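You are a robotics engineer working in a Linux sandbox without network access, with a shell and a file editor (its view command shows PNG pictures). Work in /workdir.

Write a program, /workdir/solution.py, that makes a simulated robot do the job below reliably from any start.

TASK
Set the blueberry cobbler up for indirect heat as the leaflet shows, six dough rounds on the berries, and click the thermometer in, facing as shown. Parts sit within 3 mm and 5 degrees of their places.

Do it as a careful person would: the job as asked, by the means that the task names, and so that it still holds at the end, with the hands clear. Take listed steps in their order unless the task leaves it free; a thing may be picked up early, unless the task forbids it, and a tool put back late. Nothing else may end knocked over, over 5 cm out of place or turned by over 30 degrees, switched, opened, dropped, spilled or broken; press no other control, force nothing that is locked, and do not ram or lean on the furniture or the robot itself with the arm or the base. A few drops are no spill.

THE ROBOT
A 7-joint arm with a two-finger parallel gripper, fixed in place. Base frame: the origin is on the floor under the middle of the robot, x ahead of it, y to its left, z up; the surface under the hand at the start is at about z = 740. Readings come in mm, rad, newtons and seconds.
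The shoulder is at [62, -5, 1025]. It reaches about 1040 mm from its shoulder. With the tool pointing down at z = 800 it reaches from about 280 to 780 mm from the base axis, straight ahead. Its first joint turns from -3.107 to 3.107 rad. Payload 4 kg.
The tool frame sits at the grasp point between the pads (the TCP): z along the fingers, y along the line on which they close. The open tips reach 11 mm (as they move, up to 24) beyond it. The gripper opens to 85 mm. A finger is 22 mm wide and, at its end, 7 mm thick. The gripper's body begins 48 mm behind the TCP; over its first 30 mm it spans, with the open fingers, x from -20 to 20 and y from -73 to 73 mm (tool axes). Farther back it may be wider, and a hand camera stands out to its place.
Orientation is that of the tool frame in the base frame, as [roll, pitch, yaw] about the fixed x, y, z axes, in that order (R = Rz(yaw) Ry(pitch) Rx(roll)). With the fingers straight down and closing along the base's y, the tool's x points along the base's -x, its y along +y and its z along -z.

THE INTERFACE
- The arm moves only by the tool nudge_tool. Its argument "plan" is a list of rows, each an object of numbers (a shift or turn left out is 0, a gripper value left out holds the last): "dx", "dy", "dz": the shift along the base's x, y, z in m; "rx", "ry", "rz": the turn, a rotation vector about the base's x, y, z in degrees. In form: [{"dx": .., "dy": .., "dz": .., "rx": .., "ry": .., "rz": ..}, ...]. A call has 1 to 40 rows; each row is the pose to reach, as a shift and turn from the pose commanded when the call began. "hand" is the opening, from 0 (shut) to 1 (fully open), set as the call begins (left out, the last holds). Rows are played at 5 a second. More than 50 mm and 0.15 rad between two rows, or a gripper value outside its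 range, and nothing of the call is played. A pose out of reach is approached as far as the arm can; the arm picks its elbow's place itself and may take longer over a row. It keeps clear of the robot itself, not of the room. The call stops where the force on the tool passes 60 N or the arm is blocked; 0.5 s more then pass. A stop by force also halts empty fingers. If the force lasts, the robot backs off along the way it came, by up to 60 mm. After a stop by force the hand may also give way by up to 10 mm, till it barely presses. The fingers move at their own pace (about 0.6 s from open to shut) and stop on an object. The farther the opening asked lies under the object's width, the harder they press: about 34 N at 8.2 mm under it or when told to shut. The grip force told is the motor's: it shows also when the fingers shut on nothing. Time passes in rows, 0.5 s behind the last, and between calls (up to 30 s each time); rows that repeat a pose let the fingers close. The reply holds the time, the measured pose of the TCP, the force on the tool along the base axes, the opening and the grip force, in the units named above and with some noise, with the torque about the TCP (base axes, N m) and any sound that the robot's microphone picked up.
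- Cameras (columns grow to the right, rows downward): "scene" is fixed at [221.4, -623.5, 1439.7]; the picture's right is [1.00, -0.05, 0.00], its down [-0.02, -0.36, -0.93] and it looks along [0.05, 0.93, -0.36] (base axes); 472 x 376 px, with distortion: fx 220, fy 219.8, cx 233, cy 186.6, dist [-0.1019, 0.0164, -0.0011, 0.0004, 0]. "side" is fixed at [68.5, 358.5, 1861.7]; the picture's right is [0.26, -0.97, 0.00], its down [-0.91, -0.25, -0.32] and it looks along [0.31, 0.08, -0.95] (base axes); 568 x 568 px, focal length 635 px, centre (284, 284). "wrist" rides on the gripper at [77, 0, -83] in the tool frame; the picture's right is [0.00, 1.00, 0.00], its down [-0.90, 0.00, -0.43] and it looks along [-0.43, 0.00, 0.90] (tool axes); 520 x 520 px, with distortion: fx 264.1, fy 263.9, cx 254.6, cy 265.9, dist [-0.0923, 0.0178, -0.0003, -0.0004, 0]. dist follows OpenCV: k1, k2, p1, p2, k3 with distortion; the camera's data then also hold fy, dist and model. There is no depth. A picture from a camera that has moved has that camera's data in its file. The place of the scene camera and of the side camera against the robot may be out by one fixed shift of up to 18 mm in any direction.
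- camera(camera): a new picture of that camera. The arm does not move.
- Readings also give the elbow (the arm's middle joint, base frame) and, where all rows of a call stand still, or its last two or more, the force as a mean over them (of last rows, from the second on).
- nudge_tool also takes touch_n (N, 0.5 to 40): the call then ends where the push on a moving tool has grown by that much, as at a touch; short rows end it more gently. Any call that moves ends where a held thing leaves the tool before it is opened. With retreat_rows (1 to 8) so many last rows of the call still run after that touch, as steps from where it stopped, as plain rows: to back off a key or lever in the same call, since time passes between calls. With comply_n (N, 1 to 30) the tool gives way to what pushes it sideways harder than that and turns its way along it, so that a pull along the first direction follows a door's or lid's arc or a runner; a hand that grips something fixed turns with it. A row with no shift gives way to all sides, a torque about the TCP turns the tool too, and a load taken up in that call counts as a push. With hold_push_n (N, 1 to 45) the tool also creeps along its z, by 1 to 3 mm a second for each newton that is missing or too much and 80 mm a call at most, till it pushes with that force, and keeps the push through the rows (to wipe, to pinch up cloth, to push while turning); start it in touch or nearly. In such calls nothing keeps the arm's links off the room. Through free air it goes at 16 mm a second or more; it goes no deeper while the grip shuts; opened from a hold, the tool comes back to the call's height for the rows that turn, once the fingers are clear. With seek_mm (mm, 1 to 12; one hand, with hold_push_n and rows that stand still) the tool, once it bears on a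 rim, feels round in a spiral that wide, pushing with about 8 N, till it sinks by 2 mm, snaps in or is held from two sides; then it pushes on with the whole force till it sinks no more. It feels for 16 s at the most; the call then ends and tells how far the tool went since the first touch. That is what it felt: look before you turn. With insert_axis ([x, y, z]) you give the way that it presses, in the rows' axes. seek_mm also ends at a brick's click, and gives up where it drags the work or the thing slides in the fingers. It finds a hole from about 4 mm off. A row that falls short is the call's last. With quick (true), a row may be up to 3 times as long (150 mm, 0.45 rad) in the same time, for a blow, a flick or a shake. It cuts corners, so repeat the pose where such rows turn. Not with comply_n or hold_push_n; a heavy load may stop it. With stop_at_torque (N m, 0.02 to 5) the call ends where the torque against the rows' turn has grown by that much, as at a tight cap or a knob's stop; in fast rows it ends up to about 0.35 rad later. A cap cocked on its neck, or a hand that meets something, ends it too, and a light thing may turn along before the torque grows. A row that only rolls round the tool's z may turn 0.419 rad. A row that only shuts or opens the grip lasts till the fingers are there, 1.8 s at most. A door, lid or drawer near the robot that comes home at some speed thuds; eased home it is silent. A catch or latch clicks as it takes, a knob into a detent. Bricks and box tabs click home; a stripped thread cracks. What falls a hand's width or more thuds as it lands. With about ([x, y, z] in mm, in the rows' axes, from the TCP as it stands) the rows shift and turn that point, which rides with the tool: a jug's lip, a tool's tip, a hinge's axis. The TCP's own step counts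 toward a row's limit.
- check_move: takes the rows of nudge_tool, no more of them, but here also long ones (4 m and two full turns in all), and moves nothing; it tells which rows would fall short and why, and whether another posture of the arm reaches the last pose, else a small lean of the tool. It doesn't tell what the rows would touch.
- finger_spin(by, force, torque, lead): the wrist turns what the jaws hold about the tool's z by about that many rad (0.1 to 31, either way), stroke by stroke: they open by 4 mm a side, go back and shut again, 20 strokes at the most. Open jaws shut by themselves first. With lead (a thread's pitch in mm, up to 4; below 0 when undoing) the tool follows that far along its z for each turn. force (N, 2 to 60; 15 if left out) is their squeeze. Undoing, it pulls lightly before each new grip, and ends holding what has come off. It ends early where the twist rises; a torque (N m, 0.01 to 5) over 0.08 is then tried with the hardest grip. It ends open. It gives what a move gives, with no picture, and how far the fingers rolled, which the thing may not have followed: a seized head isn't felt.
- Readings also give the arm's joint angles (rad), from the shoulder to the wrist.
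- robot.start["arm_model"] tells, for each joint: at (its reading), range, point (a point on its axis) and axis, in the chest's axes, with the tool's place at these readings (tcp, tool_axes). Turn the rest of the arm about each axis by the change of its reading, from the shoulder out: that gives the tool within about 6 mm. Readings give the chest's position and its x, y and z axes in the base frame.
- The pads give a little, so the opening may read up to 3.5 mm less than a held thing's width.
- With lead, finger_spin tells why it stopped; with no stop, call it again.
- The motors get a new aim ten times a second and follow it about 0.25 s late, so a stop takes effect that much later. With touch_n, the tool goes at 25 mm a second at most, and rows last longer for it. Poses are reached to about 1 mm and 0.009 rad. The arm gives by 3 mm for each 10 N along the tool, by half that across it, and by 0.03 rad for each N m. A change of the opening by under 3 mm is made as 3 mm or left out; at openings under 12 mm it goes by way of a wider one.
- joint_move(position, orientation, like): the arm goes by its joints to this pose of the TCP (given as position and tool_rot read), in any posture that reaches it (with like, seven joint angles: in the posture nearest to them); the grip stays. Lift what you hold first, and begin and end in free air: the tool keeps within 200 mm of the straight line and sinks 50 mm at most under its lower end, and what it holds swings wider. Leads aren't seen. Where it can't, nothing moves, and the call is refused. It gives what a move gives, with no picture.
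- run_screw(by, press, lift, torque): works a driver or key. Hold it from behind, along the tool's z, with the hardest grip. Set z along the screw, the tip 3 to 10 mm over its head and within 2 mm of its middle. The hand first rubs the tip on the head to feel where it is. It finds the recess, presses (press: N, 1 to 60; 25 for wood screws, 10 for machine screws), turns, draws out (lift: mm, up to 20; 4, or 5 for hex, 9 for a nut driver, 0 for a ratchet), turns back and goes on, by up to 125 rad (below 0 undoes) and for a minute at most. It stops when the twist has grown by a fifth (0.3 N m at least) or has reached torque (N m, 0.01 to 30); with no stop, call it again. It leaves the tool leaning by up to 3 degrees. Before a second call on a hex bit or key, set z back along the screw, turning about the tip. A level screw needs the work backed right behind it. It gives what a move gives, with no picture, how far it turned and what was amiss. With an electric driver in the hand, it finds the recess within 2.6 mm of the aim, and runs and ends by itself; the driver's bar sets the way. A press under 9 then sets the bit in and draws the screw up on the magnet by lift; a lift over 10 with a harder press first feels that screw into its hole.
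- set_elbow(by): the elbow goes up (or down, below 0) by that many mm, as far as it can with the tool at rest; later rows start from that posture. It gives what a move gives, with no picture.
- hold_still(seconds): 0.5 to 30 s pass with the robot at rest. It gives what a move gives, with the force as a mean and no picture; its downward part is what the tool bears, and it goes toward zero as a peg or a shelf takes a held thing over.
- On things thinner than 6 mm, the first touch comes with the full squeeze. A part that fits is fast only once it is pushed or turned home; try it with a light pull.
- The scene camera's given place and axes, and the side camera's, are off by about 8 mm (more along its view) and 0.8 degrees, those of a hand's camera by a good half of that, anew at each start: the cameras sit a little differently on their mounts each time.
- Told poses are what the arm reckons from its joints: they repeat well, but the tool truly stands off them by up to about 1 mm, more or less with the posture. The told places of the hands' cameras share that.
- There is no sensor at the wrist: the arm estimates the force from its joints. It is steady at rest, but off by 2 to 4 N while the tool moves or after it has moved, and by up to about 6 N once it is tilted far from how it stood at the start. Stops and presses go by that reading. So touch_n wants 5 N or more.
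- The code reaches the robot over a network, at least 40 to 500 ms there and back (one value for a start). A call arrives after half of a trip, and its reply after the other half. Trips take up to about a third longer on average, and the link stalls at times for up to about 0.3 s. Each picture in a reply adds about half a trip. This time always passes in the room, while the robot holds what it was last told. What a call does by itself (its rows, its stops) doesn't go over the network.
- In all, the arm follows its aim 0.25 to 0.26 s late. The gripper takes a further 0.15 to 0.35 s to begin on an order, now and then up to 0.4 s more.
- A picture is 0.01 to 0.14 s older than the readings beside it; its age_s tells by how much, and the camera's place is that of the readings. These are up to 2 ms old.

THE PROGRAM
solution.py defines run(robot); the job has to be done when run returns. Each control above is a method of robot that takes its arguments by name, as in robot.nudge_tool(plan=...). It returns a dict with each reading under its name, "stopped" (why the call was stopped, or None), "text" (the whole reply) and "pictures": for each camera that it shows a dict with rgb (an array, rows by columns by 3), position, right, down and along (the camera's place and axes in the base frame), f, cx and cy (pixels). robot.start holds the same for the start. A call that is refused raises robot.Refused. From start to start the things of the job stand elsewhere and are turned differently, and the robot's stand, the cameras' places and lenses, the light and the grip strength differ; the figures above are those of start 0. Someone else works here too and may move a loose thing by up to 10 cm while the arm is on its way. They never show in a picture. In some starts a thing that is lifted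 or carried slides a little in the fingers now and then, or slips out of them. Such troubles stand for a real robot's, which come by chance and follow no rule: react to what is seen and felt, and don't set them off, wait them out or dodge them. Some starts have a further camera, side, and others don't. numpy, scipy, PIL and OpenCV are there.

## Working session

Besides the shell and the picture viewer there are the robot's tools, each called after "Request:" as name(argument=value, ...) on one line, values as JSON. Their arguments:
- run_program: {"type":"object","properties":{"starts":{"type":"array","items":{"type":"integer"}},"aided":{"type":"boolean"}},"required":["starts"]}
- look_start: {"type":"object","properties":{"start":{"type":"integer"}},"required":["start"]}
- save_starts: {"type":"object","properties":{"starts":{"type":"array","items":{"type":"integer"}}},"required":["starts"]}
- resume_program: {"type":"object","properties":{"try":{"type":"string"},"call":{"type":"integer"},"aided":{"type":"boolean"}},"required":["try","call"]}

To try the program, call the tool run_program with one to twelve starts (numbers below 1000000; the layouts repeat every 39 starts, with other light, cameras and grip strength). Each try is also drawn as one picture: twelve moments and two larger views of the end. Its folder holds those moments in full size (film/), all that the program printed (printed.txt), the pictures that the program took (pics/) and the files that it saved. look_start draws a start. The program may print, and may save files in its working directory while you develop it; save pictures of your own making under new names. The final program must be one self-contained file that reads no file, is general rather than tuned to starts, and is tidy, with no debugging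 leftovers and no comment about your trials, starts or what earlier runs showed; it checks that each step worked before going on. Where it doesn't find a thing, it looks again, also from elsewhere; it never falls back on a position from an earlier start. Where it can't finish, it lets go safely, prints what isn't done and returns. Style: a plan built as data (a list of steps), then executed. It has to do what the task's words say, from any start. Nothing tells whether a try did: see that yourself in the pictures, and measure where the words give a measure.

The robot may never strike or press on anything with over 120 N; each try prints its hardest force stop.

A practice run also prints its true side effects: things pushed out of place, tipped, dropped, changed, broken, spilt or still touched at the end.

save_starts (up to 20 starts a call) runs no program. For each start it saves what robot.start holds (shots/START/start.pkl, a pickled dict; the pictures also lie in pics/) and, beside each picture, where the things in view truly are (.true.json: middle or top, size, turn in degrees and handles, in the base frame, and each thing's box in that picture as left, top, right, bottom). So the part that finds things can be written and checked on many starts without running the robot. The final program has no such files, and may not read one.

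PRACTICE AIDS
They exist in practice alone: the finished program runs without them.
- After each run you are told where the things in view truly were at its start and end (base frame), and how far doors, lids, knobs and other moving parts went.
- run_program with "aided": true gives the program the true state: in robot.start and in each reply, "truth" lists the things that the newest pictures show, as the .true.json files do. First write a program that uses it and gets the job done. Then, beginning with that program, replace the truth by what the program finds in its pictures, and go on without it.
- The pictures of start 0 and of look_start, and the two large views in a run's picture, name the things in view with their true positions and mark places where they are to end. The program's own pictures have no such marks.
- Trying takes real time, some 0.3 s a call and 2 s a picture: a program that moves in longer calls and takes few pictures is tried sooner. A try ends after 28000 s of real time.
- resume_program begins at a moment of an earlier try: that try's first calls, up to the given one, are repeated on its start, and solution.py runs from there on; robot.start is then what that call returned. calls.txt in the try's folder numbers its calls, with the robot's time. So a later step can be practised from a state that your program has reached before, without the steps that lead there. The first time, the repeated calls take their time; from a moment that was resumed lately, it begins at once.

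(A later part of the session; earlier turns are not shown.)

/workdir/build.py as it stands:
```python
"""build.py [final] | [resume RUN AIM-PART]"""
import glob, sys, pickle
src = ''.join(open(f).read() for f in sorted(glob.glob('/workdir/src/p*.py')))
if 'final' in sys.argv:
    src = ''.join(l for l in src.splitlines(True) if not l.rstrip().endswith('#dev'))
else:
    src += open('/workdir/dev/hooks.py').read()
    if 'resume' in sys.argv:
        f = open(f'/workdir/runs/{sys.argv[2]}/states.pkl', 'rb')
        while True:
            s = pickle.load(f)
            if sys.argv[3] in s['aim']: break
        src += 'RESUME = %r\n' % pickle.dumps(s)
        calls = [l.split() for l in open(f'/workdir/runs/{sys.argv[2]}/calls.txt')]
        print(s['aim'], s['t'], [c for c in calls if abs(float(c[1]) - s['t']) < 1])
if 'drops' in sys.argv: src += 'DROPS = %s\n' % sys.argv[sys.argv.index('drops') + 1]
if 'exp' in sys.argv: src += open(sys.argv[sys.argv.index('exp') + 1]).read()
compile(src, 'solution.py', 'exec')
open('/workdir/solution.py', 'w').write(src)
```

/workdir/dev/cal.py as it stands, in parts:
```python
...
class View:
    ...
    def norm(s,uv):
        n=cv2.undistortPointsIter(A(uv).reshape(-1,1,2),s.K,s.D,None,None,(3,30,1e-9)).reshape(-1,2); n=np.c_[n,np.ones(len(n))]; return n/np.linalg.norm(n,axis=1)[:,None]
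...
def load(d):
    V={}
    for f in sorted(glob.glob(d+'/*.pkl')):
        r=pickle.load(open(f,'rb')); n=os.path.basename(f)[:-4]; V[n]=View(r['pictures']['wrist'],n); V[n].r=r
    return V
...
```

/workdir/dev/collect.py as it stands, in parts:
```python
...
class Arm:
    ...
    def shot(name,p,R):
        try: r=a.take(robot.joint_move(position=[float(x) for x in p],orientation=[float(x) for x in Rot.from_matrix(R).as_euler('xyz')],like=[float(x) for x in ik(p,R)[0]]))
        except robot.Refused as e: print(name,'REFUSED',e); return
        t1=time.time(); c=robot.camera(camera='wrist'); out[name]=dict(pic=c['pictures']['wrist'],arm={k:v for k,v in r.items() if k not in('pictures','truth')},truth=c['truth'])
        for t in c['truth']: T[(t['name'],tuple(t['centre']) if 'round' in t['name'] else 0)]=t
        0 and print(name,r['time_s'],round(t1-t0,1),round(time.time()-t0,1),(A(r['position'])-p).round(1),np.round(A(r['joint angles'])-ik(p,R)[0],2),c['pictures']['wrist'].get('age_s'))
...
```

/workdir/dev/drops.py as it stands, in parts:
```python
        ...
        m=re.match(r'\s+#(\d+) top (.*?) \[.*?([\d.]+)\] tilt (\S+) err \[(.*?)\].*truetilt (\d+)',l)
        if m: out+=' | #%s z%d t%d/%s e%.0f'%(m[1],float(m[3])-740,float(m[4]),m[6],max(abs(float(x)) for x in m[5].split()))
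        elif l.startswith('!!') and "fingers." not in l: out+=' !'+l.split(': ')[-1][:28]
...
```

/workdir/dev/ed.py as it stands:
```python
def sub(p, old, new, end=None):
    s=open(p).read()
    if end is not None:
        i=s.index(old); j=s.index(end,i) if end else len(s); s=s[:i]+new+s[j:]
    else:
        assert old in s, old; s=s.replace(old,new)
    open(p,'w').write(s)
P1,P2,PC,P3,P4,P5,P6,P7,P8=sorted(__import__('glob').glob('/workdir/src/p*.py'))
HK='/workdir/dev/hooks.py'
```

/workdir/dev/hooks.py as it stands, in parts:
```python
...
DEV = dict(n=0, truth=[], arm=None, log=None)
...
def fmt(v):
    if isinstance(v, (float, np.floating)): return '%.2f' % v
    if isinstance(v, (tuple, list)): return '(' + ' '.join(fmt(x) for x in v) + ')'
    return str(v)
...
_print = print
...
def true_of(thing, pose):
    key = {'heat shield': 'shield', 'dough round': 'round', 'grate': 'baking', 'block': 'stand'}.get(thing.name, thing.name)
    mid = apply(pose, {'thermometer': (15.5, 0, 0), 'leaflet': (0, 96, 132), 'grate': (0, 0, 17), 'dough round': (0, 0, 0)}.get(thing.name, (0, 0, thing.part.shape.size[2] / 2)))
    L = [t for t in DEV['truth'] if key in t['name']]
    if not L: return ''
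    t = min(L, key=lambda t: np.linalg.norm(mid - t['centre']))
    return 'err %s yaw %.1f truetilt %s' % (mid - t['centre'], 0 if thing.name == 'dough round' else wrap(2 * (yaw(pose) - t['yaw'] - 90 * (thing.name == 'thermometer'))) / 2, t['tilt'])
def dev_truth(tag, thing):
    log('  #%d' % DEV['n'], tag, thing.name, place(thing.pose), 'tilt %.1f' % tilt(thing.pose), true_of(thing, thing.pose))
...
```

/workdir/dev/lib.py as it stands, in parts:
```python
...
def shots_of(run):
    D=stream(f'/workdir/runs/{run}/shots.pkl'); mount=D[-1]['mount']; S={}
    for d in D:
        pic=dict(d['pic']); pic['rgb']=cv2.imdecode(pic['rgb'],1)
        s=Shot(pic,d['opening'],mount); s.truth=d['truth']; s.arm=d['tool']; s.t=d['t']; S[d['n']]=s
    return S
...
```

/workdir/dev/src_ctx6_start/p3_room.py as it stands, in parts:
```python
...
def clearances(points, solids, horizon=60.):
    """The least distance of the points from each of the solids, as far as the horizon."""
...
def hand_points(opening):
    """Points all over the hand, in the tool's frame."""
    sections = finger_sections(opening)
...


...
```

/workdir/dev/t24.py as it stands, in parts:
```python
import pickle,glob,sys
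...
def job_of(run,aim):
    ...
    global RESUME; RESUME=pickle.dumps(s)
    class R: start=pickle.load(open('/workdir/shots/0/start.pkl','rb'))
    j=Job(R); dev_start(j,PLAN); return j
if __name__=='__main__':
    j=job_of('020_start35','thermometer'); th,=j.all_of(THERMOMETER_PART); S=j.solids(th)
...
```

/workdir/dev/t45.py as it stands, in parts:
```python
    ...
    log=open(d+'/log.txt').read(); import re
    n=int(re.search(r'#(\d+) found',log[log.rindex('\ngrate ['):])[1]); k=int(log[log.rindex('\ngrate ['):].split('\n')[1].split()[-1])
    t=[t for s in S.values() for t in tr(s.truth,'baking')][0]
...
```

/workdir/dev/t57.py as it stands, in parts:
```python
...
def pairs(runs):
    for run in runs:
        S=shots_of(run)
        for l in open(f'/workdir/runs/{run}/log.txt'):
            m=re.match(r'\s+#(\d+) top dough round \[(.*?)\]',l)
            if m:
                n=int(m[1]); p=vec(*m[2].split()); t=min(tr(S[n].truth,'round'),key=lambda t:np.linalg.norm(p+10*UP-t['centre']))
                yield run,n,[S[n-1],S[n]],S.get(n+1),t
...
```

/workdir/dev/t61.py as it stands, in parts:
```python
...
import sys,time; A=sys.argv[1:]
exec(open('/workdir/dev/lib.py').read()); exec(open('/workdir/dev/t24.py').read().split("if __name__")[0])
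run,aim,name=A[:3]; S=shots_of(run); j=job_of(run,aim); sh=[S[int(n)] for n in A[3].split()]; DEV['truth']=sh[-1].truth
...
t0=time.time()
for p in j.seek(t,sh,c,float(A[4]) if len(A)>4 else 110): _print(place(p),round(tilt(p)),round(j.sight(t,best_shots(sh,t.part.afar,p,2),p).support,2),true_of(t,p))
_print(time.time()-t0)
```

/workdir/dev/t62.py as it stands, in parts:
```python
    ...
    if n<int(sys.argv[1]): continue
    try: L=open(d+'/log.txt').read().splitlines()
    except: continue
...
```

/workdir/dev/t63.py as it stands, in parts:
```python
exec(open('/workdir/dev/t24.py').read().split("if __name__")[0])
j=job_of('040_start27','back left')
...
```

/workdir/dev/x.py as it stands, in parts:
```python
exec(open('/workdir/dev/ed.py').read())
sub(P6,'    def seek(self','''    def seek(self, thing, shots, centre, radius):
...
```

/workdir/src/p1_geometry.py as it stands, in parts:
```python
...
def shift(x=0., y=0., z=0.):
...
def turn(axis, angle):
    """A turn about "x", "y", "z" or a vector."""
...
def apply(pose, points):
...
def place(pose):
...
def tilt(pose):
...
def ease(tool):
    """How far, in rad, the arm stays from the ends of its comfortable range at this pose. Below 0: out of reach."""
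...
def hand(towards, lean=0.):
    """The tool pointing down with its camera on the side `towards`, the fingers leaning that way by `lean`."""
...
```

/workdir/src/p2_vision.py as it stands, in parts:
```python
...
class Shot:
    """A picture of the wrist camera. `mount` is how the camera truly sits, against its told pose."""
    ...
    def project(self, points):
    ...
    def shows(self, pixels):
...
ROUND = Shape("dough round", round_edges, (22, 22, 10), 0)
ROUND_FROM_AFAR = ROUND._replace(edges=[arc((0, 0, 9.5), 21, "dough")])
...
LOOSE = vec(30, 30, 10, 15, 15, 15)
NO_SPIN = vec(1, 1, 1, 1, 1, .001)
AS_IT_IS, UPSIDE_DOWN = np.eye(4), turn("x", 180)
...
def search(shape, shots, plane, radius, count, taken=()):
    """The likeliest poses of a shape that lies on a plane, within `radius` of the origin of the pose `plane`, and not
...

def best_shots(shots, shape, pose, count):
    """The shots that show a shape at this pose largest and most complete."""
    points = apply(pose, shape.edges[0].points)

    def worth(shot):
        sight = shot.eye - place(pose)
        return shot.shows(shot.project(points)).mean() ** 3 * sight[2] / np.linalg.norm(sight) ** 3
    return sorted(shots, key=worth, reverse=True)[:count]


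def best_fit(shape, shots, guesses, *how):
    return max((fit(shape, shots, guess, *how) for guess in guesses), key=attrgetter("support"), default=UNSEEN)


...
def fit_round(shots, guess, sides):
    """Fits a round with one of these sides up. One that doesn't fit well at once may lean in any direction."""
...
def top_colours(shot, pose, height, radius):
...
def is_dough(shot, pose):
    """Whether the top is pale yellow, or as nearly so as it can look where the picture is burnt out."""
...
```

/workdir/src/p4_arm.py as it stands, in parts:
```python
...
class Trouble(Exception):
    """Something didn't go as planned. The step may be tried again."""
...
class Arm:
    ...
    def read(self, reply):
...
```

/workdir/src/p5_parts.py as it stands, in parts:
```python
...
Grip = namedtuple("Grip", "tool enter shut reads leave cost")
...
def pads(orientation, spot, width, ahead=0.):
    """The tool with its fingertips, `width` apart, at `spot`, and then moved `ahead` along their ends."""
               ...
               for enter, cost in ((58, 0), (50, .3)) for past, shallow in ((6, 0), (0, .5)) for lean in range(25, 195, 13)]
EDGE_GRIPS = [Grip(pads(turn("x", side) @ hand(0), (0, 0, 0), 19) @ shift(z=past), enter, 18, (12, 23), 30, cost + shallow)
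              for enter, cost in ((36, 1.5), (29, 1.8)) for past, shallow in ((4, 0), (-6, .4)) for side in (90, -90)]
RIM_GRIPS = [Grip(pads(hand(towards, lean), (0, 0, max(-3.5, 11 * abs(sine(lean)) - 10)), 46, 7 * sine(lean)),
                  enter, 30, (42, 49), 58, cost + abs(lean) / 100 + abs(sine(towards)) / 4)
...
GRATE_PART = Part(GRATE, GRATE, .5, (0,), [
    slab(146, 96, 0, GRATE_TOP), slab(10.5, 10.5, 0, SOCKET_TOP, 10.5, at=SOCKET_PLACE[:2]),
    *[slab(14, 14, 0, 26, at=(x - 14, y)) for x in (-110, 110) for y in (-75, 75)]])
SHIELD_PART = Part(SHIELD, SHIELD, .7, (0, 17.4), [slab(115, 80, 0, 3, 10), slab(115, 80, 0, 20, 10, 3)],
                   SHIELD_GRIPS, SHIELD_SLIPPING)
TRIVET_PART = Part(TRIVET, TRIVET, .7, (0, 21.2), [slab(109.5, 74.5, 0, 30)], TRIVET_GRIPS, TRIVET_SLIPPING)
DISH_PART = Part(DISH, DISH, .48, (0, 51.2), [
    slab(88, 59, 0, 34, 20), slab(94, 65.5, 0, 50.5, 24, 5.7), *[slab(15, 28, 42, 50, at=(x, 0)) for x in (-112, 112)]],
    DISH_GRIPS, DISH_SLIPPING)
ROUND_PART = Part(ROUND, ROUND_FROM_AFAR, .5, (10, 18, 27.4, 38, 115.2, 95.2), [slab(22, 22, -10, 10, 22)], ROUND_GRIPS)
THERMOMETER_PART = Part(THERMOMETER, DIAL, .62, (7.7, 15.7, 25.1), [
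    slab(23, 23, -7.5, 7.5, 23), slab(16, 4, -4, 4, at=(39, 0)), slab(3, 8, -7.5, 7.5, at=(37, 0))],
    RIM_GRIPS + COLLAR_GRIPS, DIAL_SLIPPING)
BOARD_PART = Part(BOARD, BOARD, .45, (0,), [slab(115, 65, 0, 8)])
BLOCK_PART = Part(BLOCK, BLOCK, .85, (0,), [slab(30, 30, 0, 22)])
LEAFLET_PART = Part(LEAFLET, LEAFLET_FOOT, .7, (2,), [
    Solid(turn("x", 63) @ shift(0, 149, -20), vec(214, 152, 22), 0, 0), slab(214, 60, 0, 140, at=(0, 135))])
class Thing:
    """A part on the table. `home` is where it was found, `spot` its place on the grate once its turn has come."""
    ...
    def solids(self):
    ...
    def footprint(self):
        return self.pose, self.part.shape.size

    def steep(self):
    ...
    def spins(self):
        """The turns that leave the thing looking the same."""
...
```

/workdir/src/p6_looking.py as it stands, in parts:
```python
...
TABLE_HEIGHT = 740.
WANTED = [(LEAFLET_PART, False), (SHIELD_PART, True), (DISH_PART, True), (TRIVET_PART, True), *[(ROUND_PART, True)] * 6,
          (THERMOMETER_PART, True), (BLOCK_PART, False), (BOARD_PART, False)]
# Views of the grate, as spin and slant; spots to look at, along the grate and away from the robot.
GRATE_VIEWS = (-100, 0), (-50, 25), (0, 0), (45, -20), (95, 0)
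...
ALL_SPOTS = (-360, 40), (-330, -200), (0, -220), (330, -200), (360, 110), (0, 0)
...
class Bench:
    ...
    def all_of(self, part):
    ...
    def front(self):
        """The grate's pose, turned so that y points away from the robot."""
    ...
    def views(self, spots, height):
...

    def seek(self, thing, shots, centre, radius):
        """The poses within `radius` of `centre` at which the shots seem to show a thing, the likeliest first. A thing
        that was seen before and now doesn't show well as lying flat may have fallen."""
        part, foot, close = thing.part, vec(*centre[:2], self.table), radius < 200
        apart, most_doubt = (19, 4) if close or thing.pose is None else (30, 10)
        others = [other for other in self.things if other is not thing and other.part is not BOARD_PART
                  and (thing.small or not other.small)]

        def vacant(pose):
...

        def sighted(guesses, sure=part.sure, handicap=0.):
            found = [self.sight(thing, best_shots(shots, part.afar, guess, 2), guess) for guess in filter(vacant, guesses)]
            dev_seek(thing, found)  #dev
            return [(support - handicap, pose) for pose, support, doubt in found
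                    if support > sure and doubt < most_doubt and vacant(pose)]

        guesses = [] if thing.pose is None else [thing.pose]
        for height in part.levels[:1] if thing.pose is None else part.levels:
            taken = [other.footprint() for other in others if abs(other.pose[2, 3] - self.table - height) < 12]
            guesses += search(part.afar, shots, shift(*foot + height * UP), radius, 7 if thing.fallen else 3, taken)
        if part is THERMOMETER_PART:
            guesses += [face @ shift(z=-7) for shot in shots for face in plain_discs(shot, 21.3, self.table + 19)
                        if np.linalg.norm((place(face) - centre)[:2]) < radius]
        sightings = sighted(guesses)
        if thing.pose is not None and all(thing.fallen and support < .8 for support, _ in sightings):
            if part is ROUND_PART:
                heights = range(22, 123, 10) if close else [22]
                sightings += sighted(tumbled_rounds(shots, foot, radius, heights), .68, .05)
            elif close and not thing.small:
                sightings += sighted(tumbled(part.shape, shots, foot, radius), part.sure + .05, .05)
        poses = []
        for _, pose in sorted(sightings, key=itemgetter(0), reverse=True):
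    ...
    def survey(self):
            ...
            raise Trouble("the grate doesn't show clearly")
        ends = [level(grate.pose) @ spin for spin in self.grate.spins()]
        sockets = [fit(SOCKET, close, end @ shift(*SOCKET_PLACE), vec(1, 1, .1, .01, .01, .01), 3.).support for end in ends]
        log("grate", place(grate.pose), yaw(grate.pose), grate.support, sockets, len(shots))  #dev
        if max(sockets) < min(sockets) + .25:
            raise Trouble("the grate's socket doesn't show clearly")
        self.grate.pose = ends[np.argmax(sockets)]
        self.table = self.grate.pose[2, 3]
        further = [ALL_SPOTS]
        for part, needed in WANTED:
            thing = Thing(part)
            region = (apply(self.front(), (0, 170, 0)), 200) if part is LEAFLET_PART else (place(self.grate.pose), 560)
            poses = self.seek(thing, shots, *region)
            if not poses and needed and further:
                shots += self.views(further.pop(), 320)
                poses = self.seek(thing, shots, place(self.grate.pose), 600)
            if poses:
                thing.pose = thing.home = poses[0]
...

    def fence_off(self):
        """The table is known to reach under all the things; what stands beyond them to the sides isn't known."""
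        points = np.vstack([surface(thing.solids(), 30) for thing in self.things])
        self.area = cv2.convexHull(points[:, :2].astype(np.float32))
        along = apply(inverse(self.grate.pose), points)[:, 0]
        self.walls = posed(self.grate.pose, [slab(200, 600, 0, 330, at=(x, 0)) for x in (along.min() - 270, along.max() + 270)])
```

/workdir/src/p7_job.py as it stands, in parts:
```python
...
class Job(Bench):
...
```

View /workdir/dev/v2.png

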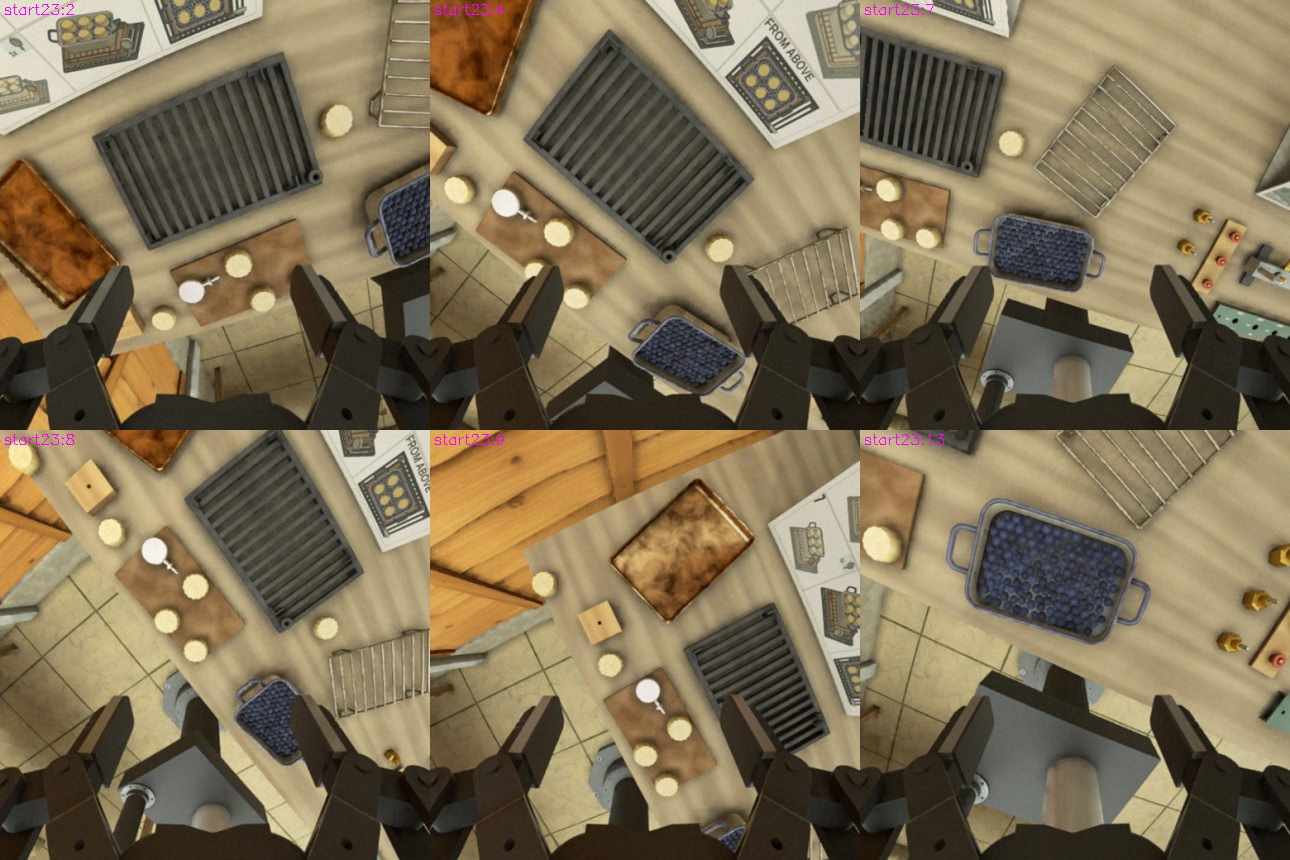

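```bash
cd /workdir && python3 - <<'E'
exec(open('dev/ed.py').read())
sub(P6,'''        further = [ALL_SPOTS]
''','''        self.find_parts(shots)
        self.fence_off()

    def find_parts(self, shots):
        """Finds the things round the grate. Where a needed one doesn't show, it looks from more places."""
        further = [ALL_SPOTS]
        for part, count, sure, needed in WANTED:
            region = (apply(self.front(), (0, 170, 0)), 200) if part is LEAFLET_PART else (place(self.grate.pose), 600)
            while len(self.all_of(part)) < count:
                thing = Thing(part)
                poses = self.seek(thing, shots, *region, sure)
                if poses:
                    thing.pose = thing.home = poses[0]
                    self.things.append(thing)
                    dev_truth("found", thing)  #dev
                elif not needed:
                    break
                elif further:
                    shots = shots + self.views(further.pop(), 320)
                else:
                    raise Trouble(f"a {thing.name} isn't to be found")
''',end='''
    def fence_off''')
sub(P6,'''WANTED = [''','''# What to look for, in this order: how many, the support that counts, and whether the job needs them. Rounds that don't
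# show beyond doubt wait till the thermometer, whose dial is as large, has been found.
WANTED = [(LEAFLET_PART, 1, None, False), (SHIELD_PART, 1, None, True), (DISH_PART, 1, None, True),
          (TRIVET_PART, 1, None, True), (ROUND_PART, 6, .7, False), (THERMOMETER_PART, 1, None, True),
          (ROUND_PART, 6, None, True), (BLOCK_PART, 1, None, False), (BOARD_PART, 1, None, False)]
''',end='# Views of the grate')
sub(P6,"def seek(self, thing, shots, centre, radius):","def seek(self, thing, shots, centre, radius, sure=None):")
sub(P6,"def sighted(guesses, sure=part.sure, handicap=0.):","def sighted(guesses, least, handicap=0.):")
sub(P6,"if support > sure and doubt","if support > least and doubt")
sub(P6,"sightings = sighted(guesses)","sightings = sighted(guesses, sure or part.sure)")
E
cat > dev/t64.py <<'E'
"""t64 [prefixes]: the survey's search offline"""
import sys,time; A=sys.argv[1:]
exec(open('/workdir/dev/lib.py').read()); exec(open('/workdir/dev/t24.py').read().split("if __name__")[0])
import re
V='-v' in A
def log(*a):
    if V: _print(*[fmt(x) for x in a])
def first_survey(run):
    L=open(f'/workdir/runs/{run}/log.txt').read()
    m=re.search(r'^grate \[(.*?)\] (\S+) \S+ \((\S+) (\S+)\) (\d+)',L,re.M)
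    if not m: return None
    n=int(m[5]); f=open(f'/workdir/runs/{run}/shots.pkl','rb'); D=[pickle.load(f) for _ in range(n+7)]
    mount=D[n]['mount']; S=[]
    for d in D:
        pic=dict(d['pic']); pic['rgb']=cv2.imdecode(pic['rgb'],1); s=Shot(pic,d['opening'],mount); s.truth=d['truth']; S.append(s)
    P=shift(*map(float,m[1].split()))@turn('z',float(m[2])+180*(float(m[4])>float(m[3])))
    k=max(int(x) for x in re.findall(r'#(\d+) found',L.split('!!')[0].split('== free')[0]))
    return P,S[:n],S[n:k]
seen=set()
for d in sorted(glob.glob('/workdir/runs/0*'),reverse=True):
    run=d.split('/')[-1]; st=run.split('start')[1]
    if int(run[:3])<20 or st in seen or not os.path.exists(d+'/log.txt'): continue
    if [a for a in A if a[0]!='-'] and not any(re.fullmatch(a,st) for a in A if a[0]!='-'): continue
    try: r=first_survey(run)
    except Exception as e: continue
    if not r: continue
    seen.add(st); P,shots,more=r
    class R: start=pickle.load(open('/workdir/shots/0/start.pkl','rb'))
    j=Job(R); j.grate=Thing(GRATE_PART,P); j.things=[j.grate]; j.table=P[2,3]; used=[]
    j.views=lambda *a: (used.append(1),more)[1]
    T={}
    for s in shots+more:
        for t in s.truth: T[t['name'],tuple(t['centre'])]=t
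    DEV['truth']=list(T.values()); out=[]; t0=time.time()
    try: j.find_parts(shots)
    except Trouble as e: out.append(str(e))
    for t in j.things[1:]:
        s=true_of(t,t.pose)
        if not s or t.name in('leaflet','board'): continue
        e=np.abs(np.array(s[s.index('[')+1:s.index(']')].split(),float)).max()
        if e>6: out.append('%s e%.0f'%(t.name,e))
    _print(run,len(j.things),'more%d'%len(more) if used else '',*out,'%.0fs'%(time.time()-t0),flush=True)
E
python3 dev/t64.py 23 -v | cut -c1-150
```

```text
    seek leaflet (1.00 1.00 0.89)
  #0 found leaflet [695.6 561.4 741.7] tilt 0.0 err [-0.4 -0.2  0.7] yaw -0.2 truetilt 0
    seek heat shield (0.92 0.66 0.64)
  #0 found heat shield [515.3 790.  739.7] tilt 0.0 err [-1.7 -1.  -0.3] yaw 0.1 truetilt 0
    seek dish (0.87 0.49 0.46)
  #0 found dish [359.9 176.8 739.7] tilt 0.0 err [-0.1 -0.2 -0.3] yaw 0.3 truetilt 0
    seek trivet (0.91 0.73 0.48)
  #0 found trivet [583.9 136.5 739.7] tilt 0.0 err [-1.1  0.5 -0.3] yaw -0.0 truetilt 0
    seek dough round (0.89 0.67 0.66)
  #0 found dough round [371.1 496.1 757.7] tilt 0.0 err [-1.9 -0.9 -0.3] yaw 0.0 truetilt 0
    seek dough round (0.72 0.67 0.66)
  #0 found dough round [260.3 845.6 749.1] tilt 27.2 err [-2.7 -0.4 -0.9] yaw 0.0 truetilt 0
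    seek dough round (0.67 0.66 0.40)
    seek thermometer (0.93 0.91 0.91 0.91 0.91 0.91)
  #0 found thermometer [348.9 586.7 755.4] tilt 1.0 err [-0.6 -0.6 -0.3] yaw -1.0 truetilt 91
    seek dough round (0.77 0.67 0.66)
  #0 found dough round [302.  402.  757.7] tilt 0.0 err [-1.  -0.  -0.3] yaw 0.0 truetilt 0
    seek dough round (0.77 0.67 0.66)
  #0 found dough round [292.1 477.9 757.7] tilt 0.0 err [-1.9 -0.1 -0.3] yaw 0.0 truetilt 0
    seek dough round (0.67 0.66 0.30)
  #0 found dough round [306.4 659.1 749.7] tilt 0.0 err [-1.6  0.1 -0.3] yaw 0.0 truetilt 0
    seek dough round (0.67 0.30 0.23)
    seek dough round (0.67 0.27 0.21)
040_start23 11 more6 a dough round isn't to be found 16s
```

```bash
cd /workdir && cat > /tmp/x.py <<'E'
import sys; sys.argv=['x','none']
exec(open('/workdir/dev/t64.py').read())
P,shots,more=first_survey('040_start23')
for c in ((533,293,750),(308,659,750),(303,402,758),(263,846,750)):
  g=shift(*c); b=best_shots(shots,ROUND_FROM_AFAR,g,2); _print(c,[shots.index(s) for s in b],[s.eye for s in b])
  f=fit_round(b,g,[AS_IT_IS]); _print(f.support,f.doubt,place(f.pose),tilt(f.pose))
  for s in shots:
    col=top_colours(s,g,10,12)
    if len(col): _print('  ',shots.index(s),np.median(col,0),is_dough(s,g))
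E
python3 /tmp/x.py
```

```text
(533, 293, 750) [1, 5] [array([ 539.2,  482.8, 1080.7]), array([ 540. ,  483.2, 1081.6])]
0.6646341463414634 4.62827489189931 [532.1 289.6 744.9] 2.2509065669591837
   0 [230.1 218.1 169.9] True
   1 [221.2 209.6 161.9] True
   2 [230.1 218.2 169.4] True
   3 [225.8 213.8 160.6] True
   4 [243.2 230.7 176.9] True
   5 [221.7 209.3 158.7] True
   6 [230.4 217.9 167.2] True
   7 [230.9 219.2 168.7] True
(308, 659, 750) [8, 7] [array([ 380. ,  679.7, 1151. ]), array([ 389.6,  476.7, 1159.8])]
0.6713286713286714 1.2578610975769555 [306.1 659.4 749.2] 1.0991933474845887
   1 [229.3 216.3 165.5] True
   3 [243.5 230.2 179.2] True
   7 [245.8 232.1 178.1] True
   8 [228.8 214.7 158.6] True
(303, 402, 758) [7, 5] [array([ 389.6,  476.7, 1159.8]), array([ 540. ,  483.2, 1081.6])]
0.7654320987654321 1.006139478497116 [301.7 401.9 757.1] 0.6808757857741241
   0 [235.8 224.1 181.7] True
   2 [230.5 218.  165.3] True
   3 [238.1 226.4 181. ] True
   4 [254.  241.3 191.6] True
   5 [232.4 220.5 175.6] True
   6 [236.1 224.2 180.1] True
   7 [240.1 227.3 175.6] True
(263, 846, 750) [8, 7] [array([ 380. ,  679.7, 1151. ]), array([ 389.6,  476.7, 1159.8])]
0.7246376811594203 1.3303165774194787 [260.3 845.6 749.1] 27.265387329925023
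   7 [247.5 230.5 165.7] True
   8 [231.1 215.  153.3] True
```

```bash
cd /workdir && python3 - <<'E'
exec(open('dev/ed.py').read())
sub(P2,'''def best_shots(''','''def best_pair(shots, shape, pose):
    """Two shots that show a shape at this pose large and complete, if possible from places well apart."""
    points = apply(pose, shape.edges[0].points)

    def worth(shot):
        sight = shot.eye - place(pose)
        return shot.shows(shot.project(points)).mean() ** 3 * sight[2] / np.linalg.norm(sight) ** 3
    first, *others = sorted(shots, key=worth, reverse=True)
    others.sort(key=lambda shot: worth(shot) * min(np.linalg.norm(shot.eye - first.eye) + 20, 120), reverse=True)
    return [first, *others[:1]]
''',end='''

def best_fit''')
sub(P6,"best_shots(shots, part.afar, guess, 2)","best_pair(shots, part.afar, guess)")
sub(P6,"(ROUND_PART, 6, .7, False)","(ROUND_PART, 6, .68, False)")
sub('dev/t61.py',"best_shots(sh,t.part.afar,p,2)","best_pair(sh,t.part.afar,p)")
E
grep -n best_shots src/*; (python3 dev/t64.py '.*[02468]' > /tmp/a.txt 2>&1 &  python3 dev/t64.py '.*[13579]' > /tmp/b.txt 2>&1; wait); cat /tmp/a.txt /tmp/b.txt
```

```text
040_start32 14  14s
038_start30 14  14s
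038_start28 14 more6 14s
038_start26 14  12s
036_start24 14  13s
036_start22 14  14s
036_start18 14  dough round e9 15s
036_start16 14  14s
033_start8 11 more0 a thermometer isn't to be found dough round e70 14s
033_start6 14  15s
033_start4 14  dough round e10 14s
033_start14 14  14s
033_start10 14  12s
031_start12 14  13s
022_start36 14  13s
022_start34 14  13s
022_start20 14  12s
022_start2 14  thermometer e8 12s
040_start27 14  16s
040_start25 14  12s
040_start23 14  14s
039_start19 14  12s
039_start15 14  12s
038_start33 14  12s
038_start31 14  15s
038_start29 14  13s
036_start21 14  thermometer e8 14s
036_start17 14  18s
033_start9 14  dough round e8 thermometer e23 14s
033_start7 14  14s
033_start13 14  12s
031_start5 14  12s
031_start11 14  12s
022_start35 14  13s
022_start3 14  13s
020_start1 14  12s
```

```bash
cd /workdir && python3 dev/t64.py 8 9 -v | cut -c1-150 | grep -v "shield\|dish\|trivet\|leaflet"; sed -n 1,30p runs/033_start8/log.txt | grep "round\|thermo" | cut -c1-150
```

```text
    seek dough round (0.93 0.85 0.68)
  #0 found dough round [429.1 481.4 757.7] tilt 0.0 err [-0.9  0.4 -0.3] yaw 0.0 truetilt 0
    seek dough round (0.85 0.68 0.60)
  #0 found dough round [425.9 403.9 749.7] tilt 0.0 err [-4.1 -1.1 -8.3] yaw 0.0 truetilt 0
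    seek dough round (0.78 0.68 0.60)
  #0 found dough round [355.2 405.7 757.7] tilt 0.0 err [-0.8  0.7 -0.3] yaw 0.0 truetilt 0
    seek dough round (0.81 0.68 0.60)
  #0 found dough round [324.1 322.8 757.8] tilt 25.0 err [0.1 0.8 0.8] yaw 0.0 truetilt 23
    seek dough round (0.68 0.60 0.58)
    seek thermometer (0.67 0.60 0.53 0.16 0.16 0.10)
  #0 found thermometer [495.5 715.3 755.4] tilt 1.0 err [  6.6 -23.2   7.7] yaw 84.4 truetilt 91
    seek dough round (0.68 0.60 0.31)
  #0 found dough round [419.9 238.1 749.7] tilt 0.0 err [-0.1  0.1 -0.3] yaw 0.0 truetilt 0
    seek dough round (0.60 0.35 0.31)
  #0 found dough round [405.3 569.1 749.7] tilt 0.0 err [ 0.3  1.1 -0.3] yaw 0.0 truetilt 0
    seek block (1.00 0.58 0.54)
  #0 found block [373.9 683.9 739.7] tilt 0.0 
    seek board (0.90 0.50 0.45)
  #0 found board [393.8 405.4 739.7] tilt 0.0 err [ 0.8  0.4 -0.3] yaw 0.1 truetilt 0
033_start9 14  dough round e8 thermometer e23 13s
    seek dough round (0.89 0.87 0.76)
  #0 found dough round [397.3 494.3 758.2] tilt 0.0 err [-0.7 -0.7  0.2] yaw 0.0 truetilt 0
    seek dough round (0.87 0.76 0.69)
  #0 found dough round [396.3 414.4 758.2] tilt 0.0 err [-0.7 -1.6  0.2] yaw 0.0 truetilt 0
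    seek dough round (0.76 0.74 0.69)
  #0 found dough round [399.4 342.4 758.2] tilt 0.0 err [-1.6 -1.6  0.2] yaw 0.0 truetilt 0
    seek dough round (0.74 0.69 0.68)
  #0 found dough round [310.  512.1 758.2] tilt 0.0 err [-1.  -0.9  0.2] yaw 0.0 truetilt 0
    seek dough round (0.69 0.68 0.33)
  #0 found dough round [322.6 816.  745.1] tilt 24.8 err [-2.4  2.  -4.9] yaw 0.0 truetilt 0
    seek dough round (0.83 0.68 0.33)
  #0 found dough round [379.  564.5 749.9] tilt 4.8 err [-19.   69.5  -8.1] yaw 0.0 truetilt 0
    seek thermometer (0.26 0.20 0.19 0.18 0.16 0.16)
    seek thermometer (0.26 0.20 0.19 0.18 0.16 0.16)
033_start8 11 more0 a thermometer isn't to be found dough round e70 11s
    seek dough round (0.93 0.88 0.76)
  #9 found dough round [397.6 494.3 748.2] tilt 0.0 err [-0.4 -0.7  0.2] yaw 0.0 truetilt 0
    seek dough round (0.88 0.76 0.73)
  #9 found dough round [396.5 414.2 748.2] tilt 0.0 err [-0.5 -1.8  0.2] yaw 0.0 truetilt 0
    seek dough round (0.78 0.76 0.73)
  #9 found dough round [310.3 512.  748.2] tilt 0.0 err [-0.7 -1.   0.2] yaw 0.0 truetilt 0
    seek dough round (0.76 0.73 0.68)
  #9 found dough round [399.8 342.7 748.2] tilt 0.0 err [-1.2 -1.3  0.2] yaw 0.0 truetilt 0
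    seek dough round (0.73 0.68 0.30)
  #9 found dough round [324.1 812.9 740.2] tilt 0.0 err [-0.9 -1.1  0.2] yaw 0.0 truetilt 0
    seek dough round (0.68 0.53 0.30)
  #9 found dough round [305.8 329.5 748.2] tilt 0.0 err [-1.2 -0.5  0.2] yaw 0.0 truetilt 0
    seek thermometer (0.91 0.90 0.90 0.90 0.90 0.90)
  #9 found thermometer [378.5 564.8 749.8] tilt 14.2 err [-0.8 -1.1  0.6] yaw 1.7 truetilt 99
```

```bash
cd /workdir && cat > dev/t65.py <<'E'
import sys; B=sys.argv[1:]
src_=open('/workdir/dev/t64.py').read()
src_=src_.replace("    try: j.find_parts(shots)","""    WANTED[4:]=[(THERMOMETER_PART,1,.99,False)]
    def dev_seek(th,F):
        if th.part is not THERMOMETER_PART: return
        E=[(f.support,np.abs(np.array((lambda s:s[s.index('[')+1:s.index(']')])(true_of(th,f.pose)).split(),float)).max()) for f in F if f.doubt<4]
        out.append('true %.2f near %.2f false %.2f'%tuple(max([s for s,e in E if lo<=e<hi],default=0) for lo,hi in((0,8),(8,35),(35,1e9))))
    try: j.find_parts(shots)""")
exec(src_)
E
(python3 dev/t65.py '.*[02468]' > /tmp/a.txt 2>&1 &  python3 dev/t65.py '.*[13579]' > /tmp/b.txt 2>&1; wait); cat /tmp/a.txt /tmp/b.txt
```

```text
040_start32 5  true 0.86 near 0.08 false 0.46 5s
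038_start30 5  true 0.73 near 0.44 false 0.33 5s
038_start28 5  true 0.94 near 0.25 false 0.53 5s
038_start26 5  true 0.88 near 0.07 false 0.49 8s
036_start24 5  true 0.93 near 0.23 false 0.61 8s
036_start22 5  true 0.97 near 0.64 false 0.48 6s
036_start18 5  true 0.97 near 0.50 false 0.70 6s
036_start16 5  true 0.92 near 0.04 false 0.74 7s
033_start8 5  true 0.91 near 0.17 false 0.85 8s
033_start6 5  true 0.92 near 0.83 false 0.49 7s
033_start4 5  true 0.91 near 0.08 false 0.53 7s
033_start14 5  true 0.81 near 0.00 false 0.51 7s
033_start10 5  true 0.96 near 0.67 false 0.67 7s
031_start12 5  true 0.95 near 0.04 false 0.76 6s
022_start36 5  true 0.87 near 0.00 false 0.49 6s
022_start34 5  true 0.84 near 0.08 false 0.38 6s
022_start20 5  true 0.00 near 0.00 false 0.47 6s
022_start2 5  true 0.92 near 0.13 false 0.43 6s
040_start27 6  true 0.99 near 0.23 false 0.39 6s
040_start25 5  true 0.87 near 0.63 false 0.37 6s
040_start23 5  true 0.93 near 0.74 false 0.56 7s
039_start19 5  true 0.94 near 0.70 false 0.44 7s
039_start15 5  true 0.93 near 0.27 false 0.64 7s
038_start33 5  true 0.91 near 0.00 false 0.45 6s
038_start31 5  true 0.98 near 0.08 false 0.77 7s
038_start29 5  true 0.91 near 0.09 false 0.76 6s
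036_start21 5  true 0.80 near 0.05 false 0.47 7s
036_start17 5  true 0.91 near 0.58 false 0.73 8s
033_start9 5  true 0.00 near 0.67 false 0.48 6s
033_start7 5  true 0.89 near 0.19 false 0.48 8s
033_start13 5  true 0.63 near 0.00 false 0.46 6s
031_start5 6  true 0.99 near 0.69 false 0.46 7s
031_start11 5  true 0.93 near 0.71 false 0.40 6s
022_start35 5  true 0.98 near 0.50 false 0.79 7s
022_start3 5  true 0.78 near 0.00 false 0.71 9s
020_start1 5  true 0.93 near 0.37 false 0.84 7s
```

```bash
cd /workdir && python3 - <<'E'
exec(open('dev/ed.py').read())
sub(P6,'''# What to look for''','''# What to look for, in this order: how many, the support that counts, and whether the job needs them by then. The dial
# and a round are of one size, so those that show beyond doubt come first.
WANTED = [(LEAFLET_PART, 1, None, False), (SHIELD_PART, 1, None, True), (DISH_PART, 1, None, True),
          (TRIVET_PART, 1, None, True), (THERMOMETER_PART, 1, .87, False), (ROUND_PART, 6, .68, False),
          (THERMOMETER_PART, 1, None, True), (ROUND_PART, 6, None, True), (BLOCK_PART, 1, None, False),
          (BOARD_PART, 1, None, False)]
''',end='# Views of the grate')
E
(python3 dev/t64.py '.*[02468]' > /tmp/a.txt 2>&1 &  python3 dev/t64.py '.*[13579]' > /tmp/b.txt 2>&1; wait); cat /tmp/a.txt /tmp/b.txt | grep -v "14  1"
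```

```text
038_start28 14 more6 16s
036_start18 14  dough round e9 15s
033_start4 14  dough round e10 15s
022_start2 14  thermometer e8 15s
036_start21 14  thermometer e8 17s
036_start17 11 more0 a dough round isn't to be found 17s
033_start9 14  dough round e8 thermometer e23 18s
020_start1 11 more6 a dough round isn't to be found 13s
```

```bash
cd /workdir && python3 dev/t64.py 17 1 -v | cut -c1-150 | grep -v "shield\|dish\|trivet\|leaflet"
```

```text
    seek thermometer (0.91 0.91 0.91 0.91 0.91 0.90)
  #0 found thermometer [ 575.  -195.8  755.4] tilt 1.0 err [ 0.2 -1.6  3.7] yaw -1.1 truetilt 81
    seek dough round (0.83 0.83 0.81)
  #0 found dough round [ 414.2 -275.2  757.7] tilt 0.0 err [ 0.2 -0.2 -0.3] yaw 0.0 truetilt 0
    seek dough round (0.83 0.81 0.69)
  #0 found dough round [ 523.9 -288.3  757.7] tilt 0.0 err [-0.1  0.7 -0.3] yaw 0.0 truetilt 0
    seek dough round (0.81 0.69 0.64)
  #0 found dough round [ 340.5 -291.1  757.7] tilt 0.0 err [ 0.5 -0.1 -0.3] yaw 0.0 truetilt 0
    seek dough round (0.69 0.64 0.24)
  #0 found dough round [ 432.3 -188.5  757.7] tilt 0.0 err [-0.7 -0.5 -0.3] yaw 0.0 truetilt 0
    seek dough round (0.64 0.24 0.22)
    seek dough round (0.64 0.24 0.22)
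  #0 found dough round [ 340.9 -180.4  757.7] tilt 0.0 err [-0.1 -0.4 -0.3] yaw 0.0 truetilt 0
    seek dough round (0.24 0.23 0.22)
    seek dough round (0.24 0.23 0.22)
036_start17 11 more0 a dough round isn't to be found 14s
    seek thermometer (0.93 0.93 0.93 0.93 0.93 0.93)
  #0 found thermometer [395.  553.7 755.6] tilt 14.8 err [ 0.2 -1.4 -0.2] yaw 1.1 truetilt 80
    seek dough round (0.73 0.72 0.68)
  #0 found dough round [585.8 215.1 749.7] tilt 0.0 err [-0.2  0.1 -0.3] yaw 0.0 truetilt 0
    seek dough round (0.74 0.72 0.68)
  #0 found dough round [301.2 571.3 753.4] tilt 14.7 err [-0.8 -0.7 -0.6] yaw 0.0 truetilt 13
    seek dough round (0.78 0.72 0.68)
  #0 found dough round [322.5 340.3 757.7] tilt 0.0 err [-0.5 -0.7 -0.3] yaw 0.0 truetilt 0
    seek dough round (0.72 0.68 0.38)
  #0 found dough round [342.  777.3 749.7] tilt 0.0 err [-0.  -0.7 -0.3] yaw 0.0 truetilt 0
    seek dough round (0.68 0.38 0.31)
  #0 found dough round [489.  207.1 749.7] tilt 0.0 err [-0.   0.1 -0.3] yaw 0.0 truetilt 0
    seek dough round (0.38 0.31 0.27)
    seek dough round (0.38 0.31 0.27)
    seek dough round (0.32 0.28 0.24)
020_start1 11 more6 a dough round isn't to be found 11s
```

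```bash
cd /workdir && python3 - <<'E'
exec(open('dev/ed.py').read())
sub(P5,"return self.pose, self.part.shape.size\n","return self.pose, self.part.afar.size\n")
E
python3 dev/t64.py 17 1 | cut -c1-150; grep -n "DROP dough\|back middle" runs/040_start25/log.txt; grep -n "" runs/040_start25/calls.txt | sed -n '1,3p'; python3 build.py resume 040_start25 "front middle"
```

```text
036_start17 14  13s
020_start1 14  12s
170:  DROP dough round 19 [ 546.6 -363.9  134.7]
190:!! Not done: the front middle dough round; the front left dough round; the front right dough round; the back middle dough round; the back left dough round; the back right dough round; a look over the six rounds; the thermometer clicked in, facing the front; the last look over the cobbler.
1:1 7.1 s joint_move
2:2 7.5 s camera
3:3 14.5 s joint_move
the front middle dough round 423.0 [['208', '423.0', 's', 'joint_move'], ['209', '423.3', 's', 'camera']]
```

Request:
resume_program(try="040_start25", call=250, aided=true)

```text
start 25: the program ran to its end; ended at 594 s after 38 calls; force stops 0; side effects: none; picture: runs/041_start25/film.png
truly, at the start (base frame, mm): iron baking grate middle [535.0, -430.0, 757.0], turned -180.0 degrees; heat shield middle [818.0, -470.0, 750.0], turned 4.0 degrees; wire trivet middle [191.0, -533.0, 755.0], turned -118.0 degrees; blueberry dish middle [216.0, -254.0, 766.0], turned 176.0 degrees; dough round middle [717.0, -249.0, 750.0], turned 5.0 degrees; dough round middle [544.0, -185.0, 758.0], turned 68.0 degrees; dough round middle [414.0, -200.0, 750.0], turned -144.0 degrees; dough round middle [732.0, -337.0, 750.0], turned -22.0 degrees; dough round middle [555.0, -280.0, 758.0], turned -88.0 degrees; dough round middle [422.0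, -285.0, 754.0], turned -27.0 degrees; grate thermometer middle [738.0, -155.0, 747.0], turned -22.0 degrees; floured board middle [555.0, -243.0, 744.0], turned -180.0 degrees; gas valve middle [-50.0, -365.0, 764.0], turned -163.0 degrees; gas valve middle [-50.0, -295.0, 764.0], turned 180.0 degrees; gas valve middle [-50.0, -435.0, 764.0], turned -146.0 degrees; leaflet middle [556.0, -678.0, 873.0], turned 178.0 degrees
truly, at the end (base frame, mm): iron baking grate middle [535.0, -430.0, 757.0], turned -180.0 degrees; heat shield middle [550.0, -430.0, 767.0], turned 0.0 degrees; wire trivet middle [550.0, -430.0, 776.0], turned -179.0 degrees; blueberry dish middle [549.0, -428.0, 817.0], turned 0.0 degrees; dough round middle [717.0, -249.0, 750.0], turned 5.0 degrees; dough round middle [532.0, -314.0, 769.0], turned -105.0 degrees; dough round middle [414.0, -200.0, 750.0], turned -144.0 degrees; dough round middle [732.0, -337.0, 750.0], turned -22.0 degrees; dough round middle [555.0, -264.0, 758.0], turned -85.0 degrees; dough round middle [422.0, -285.0, 754.0], turned -27.0 degrees; grate thermometer middle [738.0, -155.0, 747.0], turned -22.0 degrees; floured board middle [555.0, -243.0, 744.0], turned -180.0 degrees; wooden block middle [785.0, -225.0, 751.0], turned -180.0 degrees; leaflet middle [556.0, -678.0, 873.0], turned 178.0 degrees
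Trouble with the front middle dough round: there is no way to take the dough round.
Trouble with the front middle dough round: there is no way to take the dough round.
Trouble with the front middle dough round: there is no way to take the dough round.
Trouble with the front middle dough round: there is no way to take the dough round.
Trouble with the front middle dough round: there is no way to take the dough round.
Trouble with the front middle dough round: there is no way to take the dough round.
Trouble with the front middle dough round: there is no way to take the dough round.
Trouble with the front middle dough round: there is no way to take the dough round.
Not done: the front middle dough round; the front left dough round; the front right dough round; the back middle dough round; the back left dough round; the back right dough round; a look over the six rounds; the thermometer clicked in, facing the front; the last look over the cobbler.
```

```bash
cd /workdir && head -20 runs/041_start25/log.txt | cut -c1-160; cat > /tmp/x.py <<'E'
exec(open('/workdir/dev/lib.py').read()); exec(open('/workdir/dev/t24.py').read().split("if __name__")[0])
j=job_of('040_start25','front middle'); S=shots_of('041_start25')
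t=max(j.all_of(ROUND_PART),key=j.elbow_room)
for o in j.things: _print(o.name,place(o.pose))
f=best_fit(ROUND,[S[n] for n in sorted(S)[-2:]],[shift(532,-314,769)@turn('z',a)@turn('y',90) for a in range(0,180,20)],LOOSE*NO_SPIN); _print(f.support,place(f.pose),f.pose[:3,2])
t.pose=f.pose; sol=j.solids(t); names=['table','base']+['wall']*2+[o.name for o in j.things if o is not t for s in o.solids()]
for g in EDGE_GRIPS:
    for k,sp in enumerate(t.spins()):
        tool=t.pose@sp@g.tool
        if tool[2,2]>-.5 or k%2: continue
        gaps=clearances(apply(tool,hand_points(g.enter)),sol,25.)
        _print(g.enter,g.cost,k,tool[:3,2].round(2),round(ease(tool),2),gaps.min().round(1),names[gaps.argmin()])
    if g.cost>1.6: break
E
python3 /tmp/x.py
```

```text
== the front middle dough round t 503.60
    seek dough round (0.39 0.24 0.24 0.22 0.19 0.18)
    seek dough round (0.81 0.61 0.53 0.53 0.53 0.53)
    seek dough round (0.87 0.86 0.45 0.36 0.36 0.36)
    seek dough round (0.97 0.97 0.71 0.70 0.69 0.68)
    seek dough round (0.37 0.24 0.21 0.21 0.19 0.18)
    seek dough round (0.88 0.76 0.71 0.55 0.54 0.52)
  #5 top dough round [ 530.8 -313.5  769.5] tilt 85.3 err [-1.2  0.5  0.5] yaw 0.0 truetilt 95
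!! Trouble with the front middle dough round: there is no way to take the dough round.
    seek dough round (0.88 0.81 0.39 0.25 0.22 0.21)
  #7 top dough round [ 530.9 -313.4  769.3] tilt 85.4 err [-1.1  0.6  0.3] yaw 0.0 truetilt 95
!! Trouble with the front middle dough round: there is no way to take the dough round.
    seek dough round (0.82 0.81 0.70 0.26 0.23 0.19)
  #9 top dough round [ 530.8 -313.3  768.7] tilt 85.2 err [-1.2  0.7 -0.3] yaw 0.0 truetilt 95
!! Trouble with the front middle dough round: there is no way to take the dough round.
    seek dough round (0.84 0.72 0.34 0.28 0.20 0.18)
  #11 top dough round [ 530.9 -313.4  768.9] tilt 85.2 err [-1.1  0.6 -0.1] yaw 0.0 truetilt 95
!! Trouble with the front middle dough round: there is no way to take the dough round.
    seek dough round (0.85 0.77 0.73 0.27 0.20 0.19)
  #13 top dough round [ 530.9 -313.4  769.2] tilt 85.4 err [-1.1  0.6  0.2] yaw 0.0 truetilt 95
grate [ 534.5 -429.1  740.2]
leaflet [ 559.6 -581.8  743.7]
heat shield [ 548.7 -428.8  757.6]
dish [ 547.5 -428.2  792.4]
trivet [ 549.1 -430.   760.7]
dough round [ 553.8 -278.7  759.2]
dough round [ 417.7 -279.1  744.6]
dough round [ 716.3 -247.5  750.2]
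dough round [ 542.8 -183.7  758.2]
dough round [ 730.4 -335.8  750.2]
dough round [ 412.7 -199.   750.2]
thermometer [ 731.5 -169.3  747.9]
block [ 784.5 -223.9  740.2]
board [ 554.1 -242.9  740.2]
0.8916666666666667 [ 531.1 -313.5  770.6] [ 1.  -0.3 -0.1]
36 1.5 30 [-0.2 -0.7 -0.7] 0.54 4.7 dough round
36 1.5 32 [-0.2 -0.5 -0.9] 0.77 6.2 dough round
36 1.5 34 [-0.1 -0.2 -1. ] 0.74 6.4 dough round
36 1.5 36 [-0.1  0.  -1. ] 0.82 6.3 dough round
36 1.5 38 [ 0.   0.3 -1. ] 0.75 -0.0 dish
36 1.5 40 [ 0.1  0.5 -0.9] 0.57 -13.1 dish
36 1.5 42 [ 0.1  0.7 -0.7] 0.32 -16.9 dish
36 1.5 44 [ 0.2  0.8 -0.5] 0.01 -17.0 dish
36 1.5 6 [-0.2 -0.7 -0.7] 0.88 4.7 dough round
36 1.5 8 [-0.2 -0.5 -0.9] 0.77 6.2 dough round
36 1.5 10 [-0.1 -0.2 -1. ] 0.74 6.4 dough round
36 1.5 12 [-0.1  0.  -1. ] 0.82 6.3 dough round
36 1.5 14 [ 0.   0.3 -1. ] 0.72 -0.0 dish
36 1.5 16 [ 0.1  0.5 -0.9] 0.57 -7.3 dish
36 1.5 18 [ 0.1  0.7 -0.7] 0.32 -16.4 dish
36 1.5 20 [ 0.2  0.8 -0.5] 0.01 -16.6 dish
36 1.9 30 [-0.2 -0.7 -0.7] 0.55 4.7 dough round
36 1.9 32 [-0.2 -0.5 -0.9] 0.79 7.3 dough round
36 1.9 34 [-0.1 -0.2 -1. ] 0.76 10.6 dough round
36 1.9 36 [-0.1  0.  -1. ] 0.84 14.1 dough round
36 1.9 38 [ 0.   0.3 -1. ] 0.73 -2.8 dish
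36 1.9 40 [ 0.1  0.5 -0.9] 0.54 -15.0 dish
36 1.9 42 [ 0.1  0.7 -0.7] 0.29 -15.6 dish
36 1.9 44 [ 0.2  0.8 -0.5] -0.07 -16.9 dish
```

```bash
cd /workdir && python3 - <<'E'
exec(open('dev/ed.py').read())
sub(P5,'''EDGE_GRIPS = [''','''EDGE_GRIPS = [Grip(pads(turn("y", -90) @ hand(towards), (past, 0, 0), 19), enter, 18, (12, 23), 30, cost + shallow)
              for enter, cost in ((36, 1.5), (29, 1.8)) for past, shallow in ((4, 0), (-6, .4)) for towards in (90, -90)]
''',end='RIM_GRIPS = [')
E
python3 - <<'E'
exec(open('/workdir/dev/t24.py').read().split("if __name__")[0])
for g in EDGE_GRIPS[:2]: _print(g.tool)
E
python3 build.py resume 040_start25 "front middle"
```

```text
[[  0.   -0.    1.  -20.1]
 [  1.   -0.   -0.    0. ]
 [  0.    1.    0.   -0. ]
 [  0.    0.    0.    1. ]]
[[  0.   -0.    1.  -20.1]
 [ -1.   -0.   -0.    0. ]
 [  0.   -1.   -0.    0. ]
 [  0.    0.    0.    1. ]]
the front middle dough round 423.0 [['208', '423.0', 's', 'joint_move'], ['209', '423.3', 's', 'camera']]
```

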